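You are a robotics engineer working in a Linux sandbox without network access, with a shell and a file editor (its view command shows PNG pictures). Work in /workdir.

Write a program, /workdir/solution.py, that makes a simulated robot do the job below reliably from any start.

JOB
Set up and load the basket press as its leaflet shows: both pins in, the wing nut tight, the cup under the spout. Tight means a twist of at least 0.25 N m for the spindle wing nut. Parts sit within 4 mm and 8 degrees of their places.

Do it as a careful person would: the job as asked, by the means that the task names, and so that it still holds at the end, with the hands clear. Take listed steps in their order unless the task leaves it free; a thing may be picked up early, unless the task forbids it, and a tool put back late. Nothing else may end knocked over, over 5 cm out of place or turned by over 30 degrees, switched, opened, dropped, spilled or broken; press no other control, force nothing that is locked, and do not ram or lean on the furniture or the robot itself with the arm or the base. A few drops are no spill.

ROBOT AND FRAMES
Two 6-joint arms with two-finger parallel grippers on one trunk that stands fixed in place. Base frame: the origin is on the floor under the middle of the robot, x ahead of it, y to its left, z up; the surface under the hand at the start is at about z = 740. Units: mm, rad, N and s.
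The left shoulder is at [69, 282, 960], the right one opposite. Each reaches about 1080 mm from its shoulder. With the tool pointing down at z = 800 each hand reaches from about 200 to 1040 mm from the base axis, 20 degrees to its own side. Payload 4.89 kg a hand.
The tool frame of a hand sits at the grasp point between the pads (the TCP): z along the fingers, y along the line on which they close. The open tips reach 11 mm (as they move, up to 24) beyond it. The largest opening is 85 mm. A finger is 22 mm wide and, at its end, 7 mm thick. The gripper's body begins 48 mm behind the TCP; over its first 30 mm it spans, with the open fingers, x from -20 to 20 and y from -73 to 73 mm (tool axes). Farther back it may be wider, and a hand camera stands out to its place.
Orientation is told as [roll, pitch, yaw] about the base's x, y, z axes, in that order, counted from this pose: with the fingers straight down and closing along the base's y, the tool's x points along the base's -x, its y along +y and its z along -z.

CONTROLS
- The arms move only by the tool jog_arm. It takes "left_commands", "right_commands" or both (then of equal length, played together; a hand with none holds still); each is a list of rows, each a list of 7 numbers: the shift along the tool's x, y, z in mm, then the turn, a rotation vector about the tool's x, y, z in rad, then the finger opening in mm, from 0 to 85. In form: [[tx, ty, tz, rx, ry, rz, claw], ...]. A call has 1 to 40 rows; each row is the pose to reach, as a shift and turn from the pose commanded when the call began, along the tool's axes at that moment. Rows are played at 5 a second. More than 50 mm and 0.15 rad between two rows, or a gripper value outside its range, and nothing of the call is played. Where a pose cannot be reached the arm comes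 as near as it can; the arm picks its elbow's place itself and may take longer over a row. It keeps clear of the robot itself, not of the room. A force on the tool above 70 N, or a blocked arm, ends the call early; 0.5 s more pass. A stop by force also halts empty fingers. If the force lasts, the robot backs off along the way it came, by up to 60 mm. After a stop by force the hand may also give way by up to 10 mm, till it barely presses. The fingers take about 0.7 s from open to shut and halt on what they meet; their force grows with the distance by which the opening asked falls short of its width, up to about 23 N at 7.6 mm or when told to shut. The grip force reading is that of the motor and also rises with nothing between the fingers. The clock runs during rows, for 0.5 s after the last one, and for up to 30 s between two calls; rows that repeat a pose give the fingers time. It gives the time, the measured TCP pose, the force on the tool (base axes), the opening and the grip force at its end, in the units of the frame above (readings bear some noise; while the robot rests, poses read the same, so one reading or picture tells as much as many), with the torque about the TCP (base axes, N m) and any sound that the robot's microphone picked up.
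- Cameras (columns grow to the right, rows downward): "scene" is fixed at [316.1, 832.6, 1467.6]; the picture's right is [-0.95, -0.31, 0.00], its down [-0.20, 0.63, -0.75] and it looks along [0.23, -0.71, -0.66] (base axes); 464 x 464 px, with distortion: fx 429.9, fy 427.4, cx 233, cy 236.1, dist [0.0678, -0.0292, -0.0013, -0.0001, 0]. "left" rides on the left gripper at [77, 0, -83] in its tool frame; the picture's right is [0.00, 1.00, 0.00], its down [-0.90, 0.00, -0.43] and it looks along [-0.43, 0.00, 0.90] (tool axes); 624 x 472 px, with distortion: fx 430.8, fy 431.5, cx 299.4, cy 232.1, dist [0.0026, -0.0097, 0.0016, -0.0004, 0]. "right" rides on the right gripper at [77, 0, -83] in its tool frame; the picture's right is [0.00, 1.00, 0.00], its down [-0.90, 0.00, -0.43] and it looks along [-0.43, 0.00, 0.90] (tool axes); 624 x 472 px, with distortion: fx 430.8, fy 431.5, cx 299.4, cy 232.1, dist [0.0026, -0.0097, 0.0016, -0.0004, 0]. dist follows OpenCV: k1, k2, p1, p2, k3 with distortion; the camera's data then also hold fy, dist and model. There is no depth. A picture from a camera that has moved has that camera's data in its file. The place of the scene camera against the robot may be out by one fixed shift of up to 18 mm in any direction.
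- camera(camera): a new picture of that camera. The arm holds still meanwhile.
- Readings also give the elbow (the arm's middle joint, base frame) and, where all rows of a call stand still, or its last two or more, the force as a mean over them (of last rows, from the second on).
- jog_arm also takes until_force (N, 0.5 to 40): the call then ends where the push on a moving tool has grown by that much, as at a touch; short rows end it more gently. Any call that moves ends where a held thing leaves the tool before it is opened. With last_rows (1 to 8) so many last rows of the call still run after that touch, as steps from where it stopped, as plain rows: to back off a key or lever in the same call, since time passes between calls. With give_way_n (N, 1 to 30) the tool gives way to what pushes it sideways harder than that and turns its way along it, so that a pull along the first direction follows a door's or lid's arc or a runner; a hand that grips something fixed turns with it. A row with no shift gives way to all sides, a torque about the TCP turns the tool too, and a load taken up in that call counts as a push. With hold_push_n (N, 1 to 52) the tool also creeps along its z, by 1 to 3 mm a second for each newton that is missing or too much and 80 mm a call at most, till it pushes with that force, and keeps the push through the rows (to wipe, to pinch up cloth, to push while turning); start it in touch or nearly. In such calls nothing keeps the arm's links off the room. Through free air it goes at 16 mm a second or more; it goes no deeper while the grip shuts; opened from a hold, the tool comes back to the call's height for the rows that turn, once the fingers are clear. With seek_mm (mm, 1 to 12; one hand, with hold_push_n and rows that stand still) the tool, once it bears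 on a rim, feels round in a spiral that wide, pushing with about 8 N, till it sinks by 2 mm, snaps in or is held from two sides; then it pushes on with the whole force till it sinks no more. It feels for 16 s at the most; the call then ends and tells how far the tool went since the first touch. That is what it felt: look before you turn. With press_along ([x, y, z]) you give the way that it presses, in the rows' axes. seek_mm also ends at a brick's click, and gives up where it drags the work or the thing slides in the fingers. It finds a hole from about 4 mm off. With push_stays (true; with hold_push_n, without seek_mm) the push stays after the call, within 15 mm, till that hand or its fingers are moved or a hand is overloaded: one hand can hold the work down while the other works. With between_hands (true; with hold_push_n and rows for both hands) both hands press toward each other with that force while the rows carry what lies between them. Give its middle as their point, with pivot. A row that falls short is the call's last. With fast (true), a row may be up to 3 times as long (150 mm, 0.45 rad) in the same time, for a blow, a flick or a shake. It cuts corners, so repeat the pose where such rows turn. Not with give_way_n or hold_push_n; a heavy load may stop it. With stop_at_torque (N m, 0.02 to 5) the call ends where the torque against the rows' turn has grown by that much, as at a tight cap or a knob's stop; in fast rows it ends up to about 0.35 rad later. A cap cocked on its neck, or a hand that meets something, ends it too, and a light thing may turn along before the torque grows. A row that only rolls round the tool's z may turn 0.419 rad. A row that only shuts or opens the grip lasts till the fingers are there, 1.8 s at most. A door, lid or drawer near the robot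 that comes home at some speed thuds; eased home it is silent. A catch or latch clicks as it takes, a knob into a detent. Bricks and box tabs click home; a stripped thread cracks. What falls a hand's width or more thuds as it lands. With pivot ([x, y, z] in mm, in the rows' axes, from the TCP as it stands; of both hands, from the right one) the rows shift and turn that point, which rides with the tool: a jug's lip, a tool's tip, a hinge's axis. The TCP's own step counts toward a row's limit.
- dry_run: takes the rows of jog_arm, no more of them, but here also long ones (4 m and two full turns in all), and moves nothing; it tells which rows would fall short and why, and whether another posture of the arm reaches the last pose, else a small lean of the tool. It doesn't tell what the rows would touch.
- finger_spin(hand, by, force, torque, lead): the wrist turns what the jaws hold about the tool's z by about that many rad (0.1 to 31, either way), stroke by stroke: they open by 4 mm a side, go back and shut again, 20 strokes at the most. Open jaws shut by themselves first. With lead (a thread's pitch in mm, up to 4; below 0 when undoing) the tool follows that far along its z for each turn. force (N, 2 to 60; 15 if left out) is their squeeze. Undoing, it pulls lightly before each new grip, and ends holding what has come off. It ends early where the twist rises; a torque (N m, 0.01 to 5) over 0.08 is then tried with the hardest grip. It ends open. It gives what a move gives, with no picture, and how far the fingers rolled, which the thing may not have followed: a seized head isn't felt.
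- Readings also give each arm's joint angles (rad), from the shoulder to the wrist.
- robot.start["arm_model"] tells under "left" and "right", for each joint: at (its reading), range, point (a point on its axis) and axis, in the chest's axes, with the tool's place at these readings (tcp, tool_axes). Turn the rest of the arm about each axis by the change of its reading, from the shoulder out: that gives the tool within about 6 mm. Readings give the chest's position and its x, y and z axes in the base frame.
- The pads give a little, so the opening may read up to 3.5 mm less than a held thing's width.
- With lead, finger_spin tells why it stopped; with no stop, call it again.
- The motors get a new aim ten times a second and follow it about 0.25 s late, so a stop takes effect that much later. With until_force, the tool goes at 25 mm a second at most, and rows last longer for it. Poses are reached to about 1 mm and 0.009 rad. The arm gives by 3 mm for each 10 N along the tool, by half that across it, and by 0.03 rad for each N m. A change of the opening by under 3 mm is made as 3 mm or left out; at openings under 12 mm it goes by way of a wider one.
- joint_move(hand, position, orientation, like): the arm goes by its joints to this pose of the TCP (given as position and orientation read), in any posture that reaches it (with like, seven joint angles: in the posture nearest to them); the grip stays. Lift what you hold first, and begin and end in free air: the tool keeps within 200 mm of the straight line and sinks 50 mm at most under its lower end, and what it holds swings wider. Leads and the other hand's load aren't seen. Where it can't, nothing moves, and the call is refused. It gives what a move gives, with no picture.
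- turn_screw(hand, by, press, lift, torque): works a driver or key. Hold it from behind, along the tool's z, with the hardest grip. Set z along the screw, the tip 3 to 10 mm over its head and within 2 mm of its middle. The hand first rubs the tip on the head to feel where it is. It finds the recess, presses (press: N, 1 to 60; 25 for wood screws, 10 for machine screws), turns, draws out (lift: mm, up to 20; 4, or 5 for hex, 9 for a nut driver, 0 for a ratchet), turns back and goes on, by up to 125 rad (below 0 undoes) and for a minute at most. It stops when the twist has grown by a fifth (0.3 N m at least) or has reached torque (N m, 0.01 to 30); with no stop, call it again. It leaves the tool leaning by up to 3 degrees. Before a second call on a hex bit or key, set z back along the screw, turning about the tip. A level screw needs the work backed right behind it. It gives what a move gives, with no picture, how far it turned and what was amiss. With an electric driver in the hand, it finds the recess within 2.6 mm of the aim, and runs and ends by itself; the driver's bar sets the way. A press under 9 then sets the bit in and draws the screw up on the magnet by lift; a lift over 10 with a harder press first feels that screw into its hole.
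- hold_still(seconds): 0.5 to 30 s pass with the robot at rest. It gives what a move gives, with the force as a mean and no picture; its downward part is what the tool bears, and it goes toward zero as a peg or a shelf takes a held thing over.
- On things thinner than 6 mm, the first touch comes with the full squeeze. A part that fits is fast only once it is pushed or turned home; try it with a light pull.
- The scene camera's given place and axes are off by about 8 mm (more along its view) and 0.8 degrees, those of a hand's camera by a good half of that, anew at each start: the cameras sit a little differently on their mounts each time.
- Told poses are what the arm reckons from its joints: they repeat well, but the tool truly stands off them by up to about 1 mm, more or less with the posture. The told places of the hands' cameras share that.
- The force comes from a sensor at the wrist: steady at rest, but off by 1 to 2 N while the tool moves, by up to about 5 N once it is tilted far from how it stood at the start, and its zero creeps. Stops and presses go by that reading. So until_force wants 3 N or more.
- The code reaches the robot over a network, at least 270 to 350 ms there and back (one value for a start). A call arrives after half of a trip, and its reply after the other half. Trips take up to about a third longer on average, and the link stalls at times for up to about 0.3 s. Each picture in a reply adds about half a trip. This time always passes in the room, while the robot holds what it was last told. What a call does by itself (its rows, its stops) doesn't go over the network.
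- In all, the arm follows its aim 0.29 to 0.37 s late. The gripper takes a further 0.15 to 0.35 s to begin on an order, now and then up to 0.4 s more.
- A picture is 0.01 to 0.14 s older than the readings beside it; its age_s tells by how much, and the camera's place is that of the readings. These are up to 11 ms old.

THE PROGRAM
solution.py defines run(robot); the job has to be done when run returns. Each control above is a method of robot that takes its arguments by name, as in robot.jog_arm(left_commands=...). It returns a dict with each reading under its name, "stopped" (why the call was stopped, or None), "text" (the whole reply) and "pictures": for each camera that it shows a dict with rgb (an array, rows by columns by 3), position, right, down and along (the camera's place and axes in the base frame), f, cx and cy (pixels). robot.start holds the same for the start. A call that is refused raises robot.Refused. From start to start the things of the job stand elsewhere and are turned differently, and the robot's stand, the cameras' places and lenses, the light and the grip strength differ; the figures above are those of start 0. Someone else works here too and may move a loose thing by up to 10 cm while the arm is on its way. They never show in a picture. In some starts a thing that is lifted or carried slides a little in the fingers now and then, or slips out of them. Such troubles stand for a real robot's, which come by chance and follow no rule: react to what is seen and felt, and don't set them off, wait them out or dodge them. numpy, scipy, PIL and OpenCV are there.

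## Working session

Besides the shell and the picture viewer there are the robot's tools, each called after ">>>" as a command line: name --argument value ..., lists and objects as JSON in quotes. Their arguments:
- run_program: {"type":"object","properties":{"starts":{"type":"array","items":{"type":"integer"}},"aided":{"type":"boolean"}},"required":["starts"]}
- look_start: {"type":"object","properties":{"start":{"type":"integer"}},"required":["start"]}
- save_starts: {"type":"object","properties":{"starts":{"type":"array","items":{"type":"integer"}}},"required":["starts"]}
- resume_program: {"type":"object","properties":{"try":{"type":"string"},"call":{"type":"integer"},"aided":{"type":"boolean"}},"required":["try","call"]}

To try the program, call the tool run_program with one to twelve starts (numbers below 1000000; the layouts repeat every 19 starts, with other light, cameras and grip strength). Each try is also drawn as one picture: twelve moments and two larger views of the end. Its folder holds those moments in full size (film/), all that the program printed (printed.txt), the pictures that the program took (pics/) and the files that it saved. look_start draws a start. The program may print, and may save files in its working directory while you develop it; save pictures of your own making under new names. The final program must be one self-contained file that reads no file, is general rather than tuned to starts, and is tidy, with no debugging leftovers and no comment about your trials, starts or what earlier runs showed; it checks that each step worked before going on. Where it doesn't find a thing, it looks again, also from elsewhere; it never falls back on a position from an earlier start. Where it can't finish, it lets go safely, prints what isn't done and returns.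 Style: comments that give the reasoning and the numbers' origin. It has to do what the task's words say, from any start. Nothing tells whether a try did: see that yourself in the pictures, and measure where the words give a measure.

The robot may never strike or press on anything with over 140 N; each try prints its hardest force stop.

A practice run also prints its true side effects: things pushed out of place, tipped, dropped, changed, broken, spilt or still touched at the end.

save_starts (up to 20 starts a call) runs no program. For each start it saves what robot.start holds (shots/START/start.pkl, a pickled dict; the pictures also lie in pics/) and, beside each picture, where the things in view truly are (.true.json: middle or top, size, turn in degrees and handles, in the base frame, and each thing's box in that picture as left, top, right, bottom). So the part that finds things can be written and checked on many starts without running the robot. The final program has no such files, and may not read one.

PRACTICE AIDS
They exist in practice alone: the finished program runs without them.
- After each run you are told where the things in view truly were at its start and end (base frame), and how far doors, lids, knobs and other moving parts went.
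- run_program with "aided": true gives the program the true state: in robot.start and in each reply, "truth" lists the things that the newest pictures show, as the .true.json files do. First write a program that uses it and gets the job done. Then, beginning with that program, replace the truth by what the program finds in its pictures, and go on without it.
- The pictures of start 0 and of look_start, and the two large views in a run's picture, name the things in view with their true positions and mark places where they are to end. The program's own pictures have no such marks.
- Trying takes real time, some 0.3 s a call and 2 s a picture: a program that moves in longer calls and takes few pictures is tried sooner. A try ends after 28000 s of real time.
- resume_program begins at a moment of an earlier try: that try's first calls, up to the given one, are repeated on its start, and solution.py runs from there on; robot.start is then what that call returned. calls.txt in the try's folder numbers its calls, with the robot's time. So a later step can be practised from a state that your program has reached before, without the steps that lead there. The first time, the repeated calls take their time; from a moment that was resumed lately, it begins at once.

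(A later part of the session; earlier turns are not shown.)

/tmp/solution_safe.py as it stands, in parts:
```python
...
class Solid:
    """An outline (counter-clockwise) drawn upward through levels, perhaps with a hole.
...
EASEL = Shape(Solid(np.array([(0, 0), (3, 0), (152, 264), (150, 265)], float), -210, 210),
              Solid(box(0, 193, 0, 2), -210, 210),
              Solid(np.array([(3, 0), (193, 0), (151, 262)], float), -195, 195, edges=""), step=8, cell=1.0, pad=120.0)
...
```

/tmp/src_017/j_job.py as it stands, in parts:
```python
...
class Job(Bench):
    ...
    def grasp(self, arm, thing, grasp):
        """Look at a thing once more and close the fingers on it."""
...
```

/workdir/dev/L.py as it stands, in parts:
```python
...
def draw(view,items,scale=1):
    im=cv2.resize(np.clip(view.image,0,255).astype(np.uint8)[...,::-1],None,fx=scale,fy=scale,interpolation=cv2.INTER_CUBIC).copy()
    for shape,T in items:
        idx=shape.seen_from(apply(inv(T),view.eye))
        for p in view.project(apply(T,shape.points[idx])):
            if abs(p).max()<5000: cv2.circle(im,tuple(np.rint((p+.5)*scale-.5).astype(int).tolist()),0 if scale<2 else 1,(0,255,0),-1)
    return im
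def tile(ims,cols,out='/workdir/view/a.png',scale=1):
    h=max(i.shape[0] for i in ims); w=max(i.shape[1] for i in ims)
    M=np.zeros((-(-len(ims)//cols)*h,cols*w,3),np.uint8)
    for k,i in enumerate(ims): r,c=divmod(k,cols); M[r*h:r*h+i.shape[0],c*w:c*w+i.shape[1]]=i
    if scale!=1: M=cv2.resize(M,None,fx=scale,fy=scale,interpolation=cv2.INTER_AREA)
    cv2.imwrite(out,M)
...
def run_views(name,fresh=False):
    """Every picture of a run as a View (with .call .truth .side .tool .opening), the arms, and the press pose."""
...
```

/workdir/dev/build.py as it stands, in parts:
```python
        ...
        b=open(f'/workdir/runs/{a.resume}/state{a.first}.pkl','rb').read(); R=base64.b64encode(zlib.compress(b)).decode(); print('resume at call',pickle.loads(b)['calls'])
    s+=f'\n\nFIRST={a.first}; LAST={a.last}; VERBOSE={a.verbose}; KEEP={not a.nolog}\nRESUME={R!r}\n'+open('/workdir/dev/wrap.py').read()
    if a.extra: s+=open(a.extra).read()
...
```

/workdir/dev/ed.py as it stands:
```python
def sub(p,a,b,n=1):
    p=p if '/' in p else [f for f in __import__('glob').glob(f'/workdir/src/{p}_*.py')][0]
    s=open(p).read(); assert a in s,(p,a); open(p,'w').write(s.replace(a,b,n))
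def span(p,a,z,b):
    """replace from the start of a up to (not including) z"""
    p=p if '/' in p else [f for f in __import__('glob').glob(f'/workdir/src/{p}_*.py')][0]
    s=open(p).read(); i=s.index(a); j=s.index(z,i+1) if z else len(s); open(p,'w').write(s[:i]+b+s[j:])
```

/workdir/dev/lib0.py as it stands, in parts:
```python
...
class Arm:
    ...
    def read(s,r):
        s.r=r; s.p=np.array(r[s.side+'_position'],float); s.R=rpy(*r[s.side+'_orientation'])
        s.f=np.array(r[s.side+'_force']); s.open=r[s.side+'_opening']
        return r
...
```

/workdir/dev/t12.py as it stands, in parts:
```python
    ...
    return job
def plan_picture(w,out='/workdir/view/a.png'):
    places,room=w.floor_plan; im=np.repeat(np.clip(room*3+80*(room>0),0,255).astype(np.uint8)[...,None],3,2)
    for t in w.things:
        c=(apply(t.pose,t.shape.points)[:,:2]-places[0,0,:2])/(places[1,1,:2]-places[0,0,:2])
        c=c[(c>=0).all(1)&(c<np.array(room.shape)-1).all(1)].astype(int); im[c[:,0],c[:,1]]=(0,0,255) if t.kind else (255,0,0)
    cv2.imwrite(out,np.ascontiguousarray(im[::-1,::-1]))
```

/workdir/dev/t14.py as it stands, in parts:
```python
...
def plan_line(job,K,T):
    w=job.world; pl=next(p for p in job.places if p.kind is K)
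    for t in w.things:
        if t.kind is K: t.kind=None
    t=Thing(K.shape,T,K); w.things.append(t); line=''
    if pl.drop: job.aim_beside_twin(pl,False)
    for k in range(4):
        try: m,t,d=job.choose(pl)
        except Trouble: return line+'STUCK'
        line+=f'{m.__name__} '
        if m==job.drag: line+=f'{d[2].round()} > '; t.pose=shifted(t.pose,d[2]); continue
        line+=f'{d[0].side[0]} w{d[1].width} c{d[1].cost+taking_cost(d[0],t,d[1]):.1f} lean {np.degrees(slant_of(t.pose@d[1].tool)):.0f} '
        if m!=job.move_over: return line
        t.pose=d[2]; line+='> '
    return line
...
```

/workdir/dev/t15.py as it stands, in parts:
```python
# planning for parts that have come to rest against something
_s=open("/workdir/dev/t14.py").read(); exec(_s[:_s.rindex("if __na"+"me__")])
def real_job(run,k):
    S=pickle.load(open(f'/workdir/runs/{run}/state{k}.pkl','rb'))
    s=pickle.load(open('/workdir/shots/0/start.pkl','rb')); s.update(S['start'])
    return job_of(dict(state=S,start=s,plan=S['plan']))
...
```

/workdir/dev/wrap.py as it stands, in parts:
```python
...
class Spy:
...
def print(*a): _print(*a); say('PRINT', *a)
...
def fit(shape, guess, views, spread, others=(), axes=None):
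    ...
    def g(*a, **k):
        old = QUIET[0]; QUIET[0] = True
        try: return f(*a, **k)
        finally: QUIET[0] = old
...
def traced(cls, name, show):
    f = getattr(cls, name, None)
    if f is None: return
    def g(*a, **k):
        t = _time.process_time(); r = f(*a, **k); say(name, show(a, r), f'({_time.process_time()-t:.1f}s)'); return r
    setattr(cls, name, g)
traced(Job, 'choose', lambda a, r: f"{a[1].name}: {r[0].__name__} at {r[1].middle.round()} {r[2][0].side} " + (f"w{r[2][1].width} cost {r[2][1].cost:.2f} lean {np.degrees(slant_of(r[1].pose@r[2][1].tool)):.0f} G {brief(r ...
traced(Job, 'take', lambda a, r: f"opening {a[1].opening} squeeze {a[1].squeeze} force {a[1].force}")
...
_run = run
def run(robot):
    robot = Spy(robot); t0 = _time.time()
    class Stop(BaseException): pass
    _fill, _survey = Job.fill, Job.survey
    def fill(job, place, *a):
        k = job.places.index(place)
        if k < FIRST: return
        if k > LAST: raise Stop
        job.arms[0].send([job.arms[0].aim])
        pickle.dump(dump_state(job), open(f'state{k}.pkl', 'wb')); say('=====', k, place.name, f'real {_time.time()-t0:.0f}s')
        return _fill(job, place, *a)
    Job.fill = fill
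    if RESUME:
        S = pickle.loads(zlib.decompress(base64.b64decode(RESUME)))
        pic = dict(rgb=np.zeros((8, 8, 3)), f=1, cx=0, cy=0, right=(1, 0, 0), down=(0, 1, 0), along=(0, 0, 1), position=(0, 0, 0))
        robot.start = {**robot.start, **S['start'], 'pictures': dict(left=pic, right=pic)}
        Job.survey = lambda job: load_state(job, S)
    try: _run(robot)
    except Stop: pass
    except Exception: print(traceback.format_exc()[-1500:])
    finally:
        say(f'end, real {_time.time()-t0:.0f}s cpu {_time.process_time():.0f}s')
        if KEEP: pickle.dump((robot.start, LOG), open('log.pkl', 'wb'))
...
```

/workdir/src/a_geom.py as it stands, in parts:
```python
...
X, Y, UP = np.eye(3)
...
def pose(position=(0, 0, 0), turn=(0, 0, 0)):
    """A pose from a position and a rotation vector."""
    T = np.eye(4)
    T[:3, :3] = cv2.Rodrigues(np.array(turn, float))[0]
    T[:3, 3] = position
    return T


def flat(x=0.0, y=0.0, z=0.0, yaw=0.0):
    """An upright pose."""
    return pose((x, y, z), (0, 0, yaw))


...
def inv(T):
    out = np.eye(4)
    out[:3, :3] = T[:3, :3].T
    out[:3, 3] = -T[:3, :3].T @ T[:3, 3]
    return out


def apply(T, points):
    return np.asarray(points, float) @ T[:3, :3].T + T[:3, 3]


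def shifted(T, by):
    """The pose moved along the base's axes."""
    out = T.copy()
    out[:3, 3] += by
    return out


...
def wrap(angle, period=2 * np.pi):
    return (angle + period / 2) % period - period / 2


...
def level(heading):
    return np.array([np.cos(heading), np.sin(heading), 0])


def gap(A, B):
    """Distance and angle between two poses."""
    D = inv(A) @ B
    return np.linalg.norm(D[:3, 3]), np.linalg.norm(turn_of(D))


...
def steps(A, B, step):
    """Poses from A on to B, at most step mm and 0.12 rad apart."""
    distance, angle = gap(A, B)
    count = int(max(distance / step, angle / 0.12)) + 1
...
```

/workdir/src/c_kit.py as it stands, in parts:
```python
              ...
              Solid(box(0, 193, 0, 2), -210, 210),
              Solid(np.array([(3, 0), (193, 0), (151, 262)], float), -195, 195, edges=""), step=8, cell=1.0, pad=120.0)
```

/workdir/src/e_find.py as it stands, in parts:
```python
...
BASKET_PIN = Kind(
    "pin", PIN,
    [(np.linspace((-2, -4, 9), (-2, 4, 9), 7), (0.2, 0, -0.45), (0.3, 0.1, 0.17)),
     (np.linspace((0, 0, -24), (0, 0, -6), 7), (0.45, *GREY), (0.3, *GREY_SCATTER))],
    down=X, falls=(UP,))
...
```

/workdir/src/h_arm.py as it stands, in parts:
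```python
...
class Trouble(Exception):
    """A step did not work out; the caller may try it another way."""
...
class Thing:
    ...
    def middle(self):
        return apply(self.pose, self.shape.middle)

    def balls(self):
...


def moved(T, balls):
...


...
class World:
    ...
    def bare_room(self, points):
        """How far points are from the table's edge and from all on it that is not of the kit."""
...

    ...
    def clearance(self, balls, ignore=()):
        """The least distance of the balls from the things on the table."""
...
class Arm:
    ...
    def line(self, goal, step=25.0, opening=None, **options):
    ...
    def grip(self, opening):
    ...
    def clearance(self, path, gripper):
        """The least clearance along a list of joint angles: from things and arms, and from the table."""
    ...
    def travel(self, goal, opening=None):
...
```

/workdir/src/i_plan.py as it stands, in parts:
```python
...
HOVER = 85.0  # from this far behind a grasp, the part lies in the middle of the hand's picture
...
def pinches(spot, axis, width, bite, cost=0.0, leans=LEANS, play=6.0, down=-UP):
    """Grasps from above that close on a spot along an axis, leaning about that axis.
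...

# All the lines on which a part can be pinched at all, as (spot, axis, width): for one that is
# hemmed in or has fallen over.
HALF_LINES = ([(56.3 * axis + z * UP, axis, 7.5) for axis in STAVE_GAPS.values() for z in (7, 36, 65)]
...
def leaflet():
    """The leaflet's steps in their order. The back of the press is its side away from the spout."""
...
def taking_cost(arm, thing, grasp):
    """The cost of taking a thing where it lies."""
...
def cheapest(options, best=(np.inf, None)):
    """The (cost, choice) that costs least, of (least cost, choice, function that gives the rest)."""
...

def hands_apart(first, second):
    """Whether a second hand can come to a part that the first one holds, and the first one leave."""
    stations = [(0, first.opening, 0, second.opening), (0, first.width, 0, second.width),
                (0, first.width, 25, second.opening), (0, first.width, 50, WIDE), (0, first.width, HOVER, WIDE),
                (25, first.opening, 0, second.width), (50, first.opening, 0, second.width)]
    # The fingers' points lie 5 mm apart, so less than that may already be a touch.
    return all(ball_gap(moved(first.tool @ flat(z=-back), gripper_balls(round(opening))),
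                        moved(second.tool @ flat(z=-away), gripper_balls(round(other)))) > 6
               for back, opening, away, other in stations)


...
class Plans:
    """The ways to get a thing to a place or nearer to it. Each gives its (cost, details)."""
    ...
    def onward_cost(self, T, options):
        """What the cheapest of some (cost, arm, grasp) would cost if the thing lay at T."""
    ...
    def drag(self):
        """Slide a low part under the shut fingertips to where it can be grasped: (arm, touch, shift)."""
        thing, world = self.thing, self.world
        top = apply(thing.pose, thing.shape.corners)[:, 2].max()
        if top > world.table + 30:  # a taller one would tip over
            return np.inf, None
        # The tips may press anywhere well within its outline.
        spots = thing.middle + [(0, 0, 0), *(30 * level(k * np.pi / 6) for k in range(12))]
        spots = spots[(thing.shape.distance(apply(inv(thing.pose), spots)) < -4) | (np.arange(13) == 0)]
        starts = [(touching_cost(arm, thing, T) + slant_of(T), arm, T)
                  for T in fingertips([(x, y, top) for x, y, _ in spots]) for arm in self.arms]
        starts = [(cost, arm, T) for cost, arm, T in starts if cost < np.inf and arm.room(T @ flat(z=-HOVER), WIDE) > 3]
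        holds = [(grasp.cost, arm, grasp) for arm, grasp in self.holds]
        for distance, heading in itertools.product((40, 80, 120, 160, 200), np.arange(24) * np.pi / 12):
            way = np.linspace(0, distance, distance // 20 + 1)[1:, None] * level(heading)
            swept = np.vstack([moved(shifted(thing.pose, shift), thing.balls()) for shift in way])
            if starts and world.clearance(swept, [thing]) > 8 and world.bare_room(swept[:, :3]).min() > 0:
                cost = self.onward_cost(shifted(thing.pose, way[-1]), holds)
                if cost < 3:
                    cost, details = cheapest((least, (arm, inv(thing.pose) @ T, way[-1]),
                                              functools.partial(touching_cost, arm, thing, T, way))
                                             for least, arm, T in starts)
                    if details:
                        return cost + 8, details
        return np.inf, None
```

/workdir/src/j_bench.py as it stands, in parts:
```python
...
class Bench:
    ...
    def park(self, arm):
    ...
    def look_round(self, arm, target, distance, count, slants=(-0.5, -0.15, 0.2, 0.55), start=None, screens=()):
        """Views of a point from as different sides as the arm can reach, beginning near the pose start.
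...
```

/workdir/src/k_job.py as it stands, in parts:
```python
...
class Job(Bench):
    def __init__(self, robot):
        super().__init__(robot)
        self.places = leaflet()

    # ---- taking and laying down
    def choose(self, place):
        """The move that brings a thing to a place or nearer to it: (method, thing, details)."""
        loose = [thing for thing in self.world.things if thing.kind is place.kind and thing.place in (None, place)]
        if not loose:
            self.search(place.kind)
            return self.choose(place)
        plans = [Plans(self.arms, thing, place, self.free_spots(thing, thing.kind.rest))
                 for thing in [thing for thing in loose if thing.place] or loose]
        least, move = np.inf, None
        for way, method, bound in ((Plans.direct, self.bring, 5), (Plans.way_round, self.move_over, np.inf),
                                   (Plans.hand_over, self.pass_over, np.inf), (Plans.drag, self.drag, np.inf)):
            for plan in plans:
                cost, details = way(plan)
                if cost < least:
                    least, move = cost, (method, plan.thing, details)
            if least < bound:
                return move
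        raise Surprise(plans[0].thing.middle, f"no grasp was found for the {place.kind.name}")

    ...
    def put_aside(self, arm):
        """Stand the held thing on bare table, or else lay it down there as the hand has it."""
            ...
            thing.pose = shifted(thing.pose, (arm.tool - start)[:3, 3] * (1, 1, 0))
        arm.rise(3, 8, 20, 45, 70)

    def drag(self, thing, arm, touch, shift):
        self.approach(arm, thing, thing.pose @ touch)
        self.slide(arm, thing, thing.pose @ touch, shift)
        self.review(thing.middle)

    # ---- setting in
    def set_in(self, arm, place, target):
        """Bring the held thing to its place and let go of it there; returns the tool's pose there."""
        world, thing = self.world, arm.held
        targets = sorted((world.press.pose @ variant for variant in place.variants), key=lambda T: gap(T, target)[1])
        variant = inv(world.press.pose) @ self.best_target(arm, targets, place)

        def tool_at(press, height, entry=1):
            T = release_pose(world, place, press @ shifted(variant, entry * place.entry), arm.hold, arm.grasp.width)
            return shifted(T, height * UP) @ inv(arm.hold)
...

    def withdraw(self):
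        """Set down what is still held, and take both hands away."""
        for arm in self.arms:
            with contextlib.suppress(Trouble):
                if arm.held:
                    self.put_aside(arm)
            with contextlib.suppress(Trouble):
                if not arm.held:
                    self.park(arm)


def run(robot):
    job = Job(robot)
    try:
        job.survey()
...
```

```bash
cd /workdir && ls shots | tr '\n' ' '; ls -d runs/*start81 runs/*start5 runs/*start24 runs/*start43 runs/*start62 2>/dev/null; ls shots/5/pics
```

```text
0 1 10 11 12 13 14 15 16 17 18 2 3 4 5 6 7 8 9 runs/007_start5
runs/015_start24
runs/018_start81
runs/020_start81
000_left.json
000_left.png
000_left.true.json
000_right.json
000_right.png
000_right.true.json
000_scene.json
000_scene.png
000_scene.true.json
```

>>> look_start --start 5

```text
clock: 0.0
left_position: [612.3, 222.2, 1135.5]
left_orientation: [0.0, 0.0, 0.0]
left_force: [0.0, 0.0, 0.0]
left_wrist_torque: [0.0, 0.0, 0.0]
left_opening: 85.2
left_grasp_force: 0.1
left_joint angles: [0.113, 0.187, 0.0, 1.384, 1.571, 1.571, 0.113]
left_elbow: [137.8, 404.1, 1378.1]
right_position: [510.9, -230.5, 1088.0]
right_orientation: [0.002, -0.002, 0.0]
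right_force: [0.0, 0.0, 0.0]
right_wrist_torque: [0.0, 0.0, 0.0]
right_opening: 85.2
right_grasp_force: 0.1
right_joint angles: [0.12, -0.042, 0.0, 1.754, 1.712, 1.569, 0.12]
right_elbow: [41.2, -415.1, 1385.0]
chest position: [0.0, 0.1, 960.2]
chest axes: [[1.0, -0.0002, 0.0], [0.0002, 1.0, 0.0], [0.0, 0.0, 1.0]]
pictures: runs/029_start5/pics/000_scene.png, runs/029_start5/pics/000_right.png, runs/029_start5/pics/000_left.png
```

View /workdir/runs/029_start5/pics/000_scene.png

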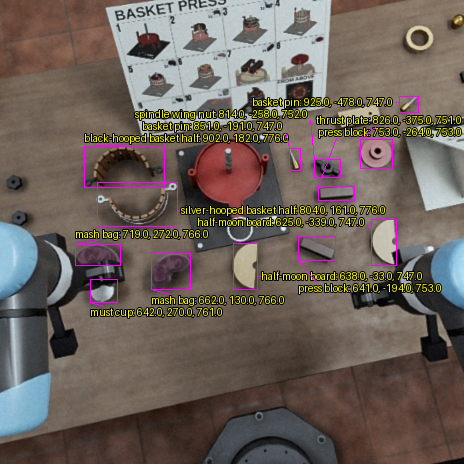

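```bash
cd /workdir && cat > /tmp/a7.py <<'EOF'
_s=open("/workdir/dev/t15.py").read(); exec(_s[:_s.rindex("if __na"+"me__")])
for run in ('020_start81','018_start81','015_start24'):
    print(run, glob.glob(f'/workdir/runs/{run}/state*.pkl'))
job=real_job('020_start81',3); w=job.world
for t in w.things: print(t.kind.name if t.kind else 'easel' if t.shape is EASEL else 'press', t.middle.round(), t.pose[:3,2].round(2), t.pose[:3,3].round(), t.place and t.place.name)
print(job.arms[1].kinematics.base)
for t in w.things:
    if t.shape is EASEL: print(apply(t.pose,[(x,y,z) for x,y in((0,0),(151,265),(193,0)) for z in(-210,210)]).round())
V,arms,P,s=run_views('020_start81')
tile([draw(v,[]) for v in V[8:12]],2)
EOF
python /tmp/a7.py
```

```text
020_start81 ['/workdir/runs/020_start81/state1.pkl', '/workdir/runs/020_start81/state0.pkl', '/workdir/runs/020_start81/state3.pkl', '/workdir/runs/020_start81/state4.pkl', '/workdir/runs/020_start81/state5.pkl', '/workdir/runs/020_start81/state2.pkl']
018_start81 []
015_start24 ['/workdir/runs/015_start24/state1.pkl', '/workdir/runs/015_start24/state0.pkl', '/workdir/runs/015_start24/state2.pkl']
press [808. -41. 838.] [0. 0. 1.] [835. -41. 740.] None
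easel [1062.  -83.  873.] [-0.04 -1.   -0.  ] [966. -80. 740.] None
easel [ 771. -661.  873.] [0. 1. 0.] [ 867. -661.  740.] None
easel [1075.  748.  872.] [-0.01 -1.   -0.  ] [979. 749. 740.] None
silver-hooped half [807. -41. 841.] [0. 0. 1.] [833. -40. 806.] silver-hooped half
black-hooped half [860. -40. 841.] [-0.  0.  1.] [834. -40. 806.] black-hooped half
mash bag [719. 271. 766.] [-0. -0.  1.] [694. 275. 740.] None
mash bag [662. 130. 766.] [ 0. -0.  1.] [640. 118. 740.] None
half-moon board [638. -34. 747.] [ 0. -0.  1.] [631. -58. 740.] None
half-moon board [ 625. -340.  747.] [-0.  0.  1.] [ 620. -365.  740.] None
thrust plate [ 825. -376.  751.] [-0.  0.  1.] [ 825. -376.  740.] None
wing nut [ 814. -259.  752.] [-0. -0.  1.] [ 814. -259.  740.] None
cup [643. 269. 761.] [0. 0. 1.] [643. 269. 740.] None
pin [ 925. -478.  747.] [-0.55  0.84  0.  ] [ 920. -472.  747.] None
pin [ 835. -118.  859.] [ 0. -0.  1.] [ 835. -118.  866.] first pin
pin block [ 914. -356.  751.] [0. 0. 1.] [ 914. -356.  740.] None
press block [ 640. -194.  753.] [0. 0. 1.] [ 640. -194.  740.] None
press block [ 753. -264.  753.] [0. 0. 1.] [ 753. -264.  740.] None
[  59.92 -419.91  960.1 ]
[[ 973.  130.  740.]
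 [ 958. -289.  740.]
 [1124.  125. 1005.]
 [1109. -295. 1005.]
 [1166.  123.  740.]
 [1151. -296.  740.]]
[[ 867. -871.  740.]
 [ 867. -451.  740.]
 [ 716. -871. 1005.]
 [ 716. -451. 1005.]
 [ 674. -871.  740.]
 [ 674. -451.  740.]]
[[ 981.  959.  740.]
 [ 977.  539.  740.]
 [1132.  958. 1005.]
 [1128.  538. 1005.]
 [1174.  957.  740.]
 [1170.  537.  740.]]
```

View /workdir/view/a.png

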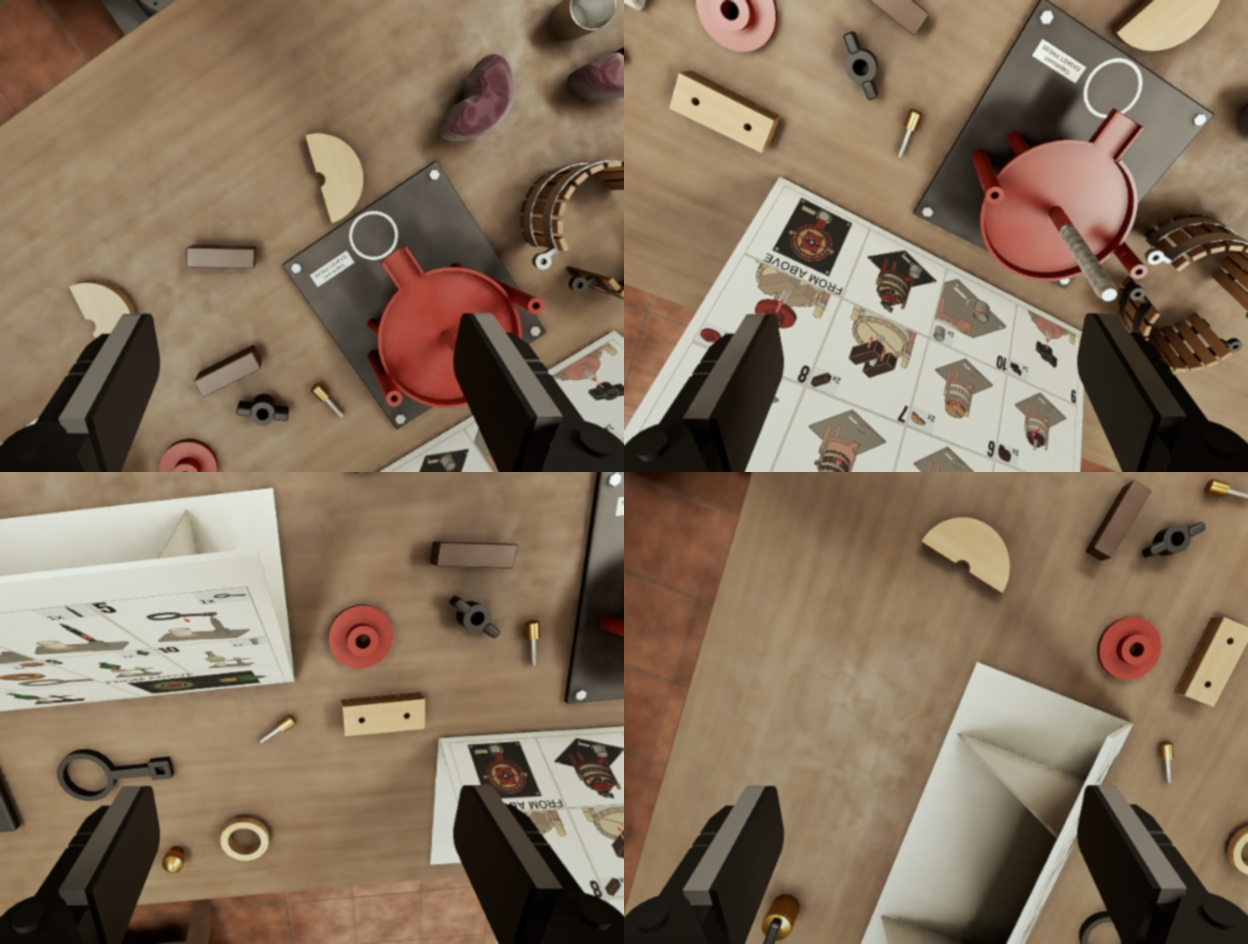

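```bash
cd /workdir && cat > /tmp/e.py <<'EOF'
exec(open('/workdir/dev/ed.py').read())
sub('c','''              Solid(np.array([(3, 0), (193, 0), (151, 262)], float), -195, 195, edges=""), step=8, cell=1.0, pad=120.0)''',
'''              Solid(np.array([(3, 0), (193, 0), (156, 225), (130, 225)], float), -195, 195, edges=""),
              step=8, cell=1.0, pad=120.0)''')
sub('i','''
# All the lines on which''','''# An easel is held in the middle of its panel's top edge, between the struts.
EASEL_GRASPS = pinches((146, 256, 0), level(-np.pi / 6), 3, 6, play=14, down=-level(np.pi / 3))

# All the lines on which''')
sub('i','''def hands_apart(''','''def easel_hold(arms, easel, goal):
    """The (arm, grasp) with which an easel is best slid to a pose, or None."""
    start, costs = easel.pose, []
    for easel.pose in (goal, start):
        costs.append([grasp.cost + taking_cost(arm, easel, grasp) for arm in arms for grasp in EASEL_GRASPS])
    costs = np.sum(costs, axis=0)
    return list(itertools.product(arms, EASEL_GRASPS))[costs.argmin()] if costs.min() < np.inf else None


def hands_apart(''')
sub('i','''        holds = [(grasp.cost, arm, grasp) for arm, grasp in self.holds]
        for distance, heading in''','''        holds = [(grasp.cost, arm, grasp) for arm, grasp in self.holds]
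        margin = min(8, world.clearance(moved(thing.pose, thing.balls()), [thing]) - 1)
        for distance, heading in''')
sub('i','world.clearance(swept, [thing]) > 8 and','world.clearance(swept, [thing]) > margin and')
s=open('/workdir/src/i_plan.py').read().rstrip('\n')+'''

    def make_way(self):
        """Slide an easel aside that keeps the arms from the thing: (easel, its new pose)."""
        world, options = self.world, []
        holds = [(grasp.cost, arm, grasp) for arm, grasp in self.holds]

        def rest(easel, goal):
            start, easel.pose = easel.pose, goal
            cost = self.onward_cost(self.thing.pose, holds)
            easel.pose = start
            return cost if cost < 4 and easel_hold(self.arms, easel, goal) else np.inf

        for easel in [thing for thing in world.things if thing.shape is EASEL]:
            for distance, heading in itertools.product((40, 70, 100), np.arange(8) * np.pi / 4):
                way = steps(easel.pose, shifted(easel.pose, distance * level(heading)), 15)
                swept = np.vstack([moved(T, easel.balls()) for T in way])
                # Close round the easel, the floor plan shows only its shade.
                beyond = (swept[:, 2] < world.table + 30) & (EASEL.distance(apply(inv(easel.pose), swept[:, :3])) > 30)
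                if world.clearance(swept, [easel]) > 8 and (world.bare_room(swept[beyond]) > 0).all():
                    options.append((10 + distance / 100, (easel, way[-1]), functools.partial(rest, easel, way[-1])))
        return cheapest(options)


'''
open('/workdir/src/i_plan.py','w').write(s)
sub('k','''(Plans.drag, self.drag, np.inf)):''','''(Plans.drag, self.drag, np.inf),
                                   (Plans.make_way, self.make_way, np.inf)):''')
sub('k','''        self.places = leaflet()
''','''        self.places = leaflet()
        self.homes = {}  # where the easels stood that have been slid aside
''')
sub('k','''    # ---- setting in
''','''    def slide_easel(self, easel, goal):
        """Pinch an easel's top edge and slide it to a pose, then see where it stands."""
        hold = easel_hold(self.arms, easel, goal)
        if hold is None:
            raise Trouble("the easel is out of reach")
        (arm, grasp), start = hold, easel.pose
        self.park(arm.other)
        arm.travel(start @ grasp.tool @ flat(z=-55), grasp.opening)
        if not arm.line(start @ grasp.tool, step=5, until_force=6):
            arm.grip(0)
            arm.line(shifted(goal @ grasp.tool, 2 * UP), step=4, until_force=25)
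            arm.grip(grasp.opening)
        easel.pose = arm.tool @ inv(grasp.tool)
        arm.line(arm.aim @ flat(z=-HOVER), step=10)
        views = self.look_round(arm, apply(easel.pose, (151, 275, 0)), 280, 2)
        guesses = (shifted(start, (easel.pose - start)[:3, 3] * (1, 1, 0)), start)
        easel.pose = max((fit(EASEL, T, views, (5, 5, 0.01, 1e-5, 1e-5, 0.04)) for T in guesses), key=lambda pair: pair[1])[0]

    def make_way(self, thing, easel, goal):
        self.homes.setdefault(easel, easel.pose)
        self.slide_easel(easel, goal)

    # ---- setting in
''')
span('k','''    def withdraw(self):''','''

def run(''','''    def withdraw(self):
        """Set down what is still held, put the easels back, and take both hands away."""
        for arm in self.arms:
            with contextlib.suppress(Trouble):
                if arm.held:
                    self.put_aside(arm)
        for easel, home in 3 * list(self.homes.items()):
            with contextlib.suppress(Trouble):
                if gap(easel.pose, home)[0] > 12 and not any(arm.held for arm in self.arms):
                    self.slide_easel(easel, home)
        for arm in self.arms:
            with contextlib.suppress(Trouble):
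                self.park(arm)
''')
sub('/workdir/dev/wrap.py',"""traced(Job, 'choose', lambda a, r: f"{a[1].name}: {r[0].__name__} at {r[1].middle.round()} {r[2][0].side} " + (""","""traced(Job, 'slide_easel', lambda a, r: f"now {a[1].pose[:3,3]} goal {a[2][:3,3]} {gap(a[1].pose, a[2])}")
traced(Job, 'choose', lambda a, r: f"{a[1].name}: {r[0].__name__} at {r[1].middle.round()} {getattr(r[2][0], 'side', '')} " + (""")
sub('/workdir/dev/wrap.py',"""else f"{r[2][2]}"))""","""else f"{r[2][-1]}"))""")
sub('/workdir/dev/t14.py',"""        if m==job.drag:""","""        if m==job.make_way: line+=f'{(d[1]-d[0].pose)[:3,3].round()} > '; d[0].pose=d[1]; continue
        if m==job.drag:""")
EOF
python /tmp/e.py; cat > /tmp/a7.py <<'EOF'
_s=open("/workdir/dev/t15.py").read(); exec(_s[:_s.rindex("if __na"+"me__")])
job=real_job('020_start81',3); w=job.world
t=next(t for t in w.things if t.kind is BASKET_PIN and not t.place); w.things.remove(t)
_p=open('/workdir/dev/t12.py').read(); exec(_p[_p.index('def plan_picture'):]); plan_picture(w)
t0=time.time(); print(plan_line(job,BASKET_PIN,t.pose),time.time()-t0)
e=w.things[2]; a,g=easel_hold(job.arms,e,e.pose); print(a.side,g.cost,(e.pose@g.tool).round(2))
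EOF
python /tmp/a7.py
```

```text
STUCK 1.377488136291504
right 0.0 [[   0.      0.87    0.5   711.73]
 [   1.     -0.     -0.   -661.13]
 [   0.      0.5    -0.87 1012.13]
 [   0.      0.      0.      1.  ]]
```

```bash
cd /workdir; wc -l src/*.py solution.py; ls dev; cat /tmp/a7.py
```

```text
   103 src/a_geom.py
   145 src/b_shape.py
    68 src/c_kit.py
   255 src/d_vision.py
   261 src/e_find.py
   163 src/f_hunt.py
   128 src/g_body.py
   300 src/h_arm.py
   398 src/i_plan.py
   217 src/j_bench.py
   523 src/k_job.py
  2290 solution.py
  4851 total
L.py
b1.py
b2.py
b3.py
bagfit.py
bagfit2.py
bagset.py
build.py
c1.py
c2.py
c3.py
c4.py
c5.py
cal0.pkl
cal1.pkl
calls.py
cases.py
drops.py
e1.py
e2.py
e3.py
ed.py
ends.py
f1.py
f2.py
fake.py
found.pkl
grip.py
leant.py
lib0.py
log.pkl
log0.pkl
log1.pkl
map.py
meas.py
meas2.py
meas3.py
montage.py
n1.py
pins.py
pinset.py
shapes_try.py
slips.py
surv
survey.py
t1.py
t10.py
t11.py
t12.py
t13.py
t14.py
t15.py
t2.py
t3.py
t4.py
t5.py
t6.py
t7.py
t8.py
t9.py
tk.py
tr.py
vis0.py
wrap.py
x_bag.py
x_drop.py
x_drops.py
x_nudge.py
x_nut.py
x_nut2.py
_s=open("/workdir/dev/t15.py").read(); exec(_s[:_s.rindex("if __na"+"me__")])
job=real_job('020_start81',3); w=job.world
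t=next(t for t in w.things if t.kind is BASKET_PIN and not t.place); w.things.remove(t)
_p=open('/workdir/dev/t12.py').read(); exec(_p[_p.index('def plan_picture'):]); plan_picture(w)
t0=time.time(); print(plan_line(job,BASKET_PIN,t.pose),time.time()-t0)
e=w.things[2]; a,g=easel_hold(job.arms,e,e.pose); print(a.side,g.cost,(e.pose@g.tool).round(2))
```

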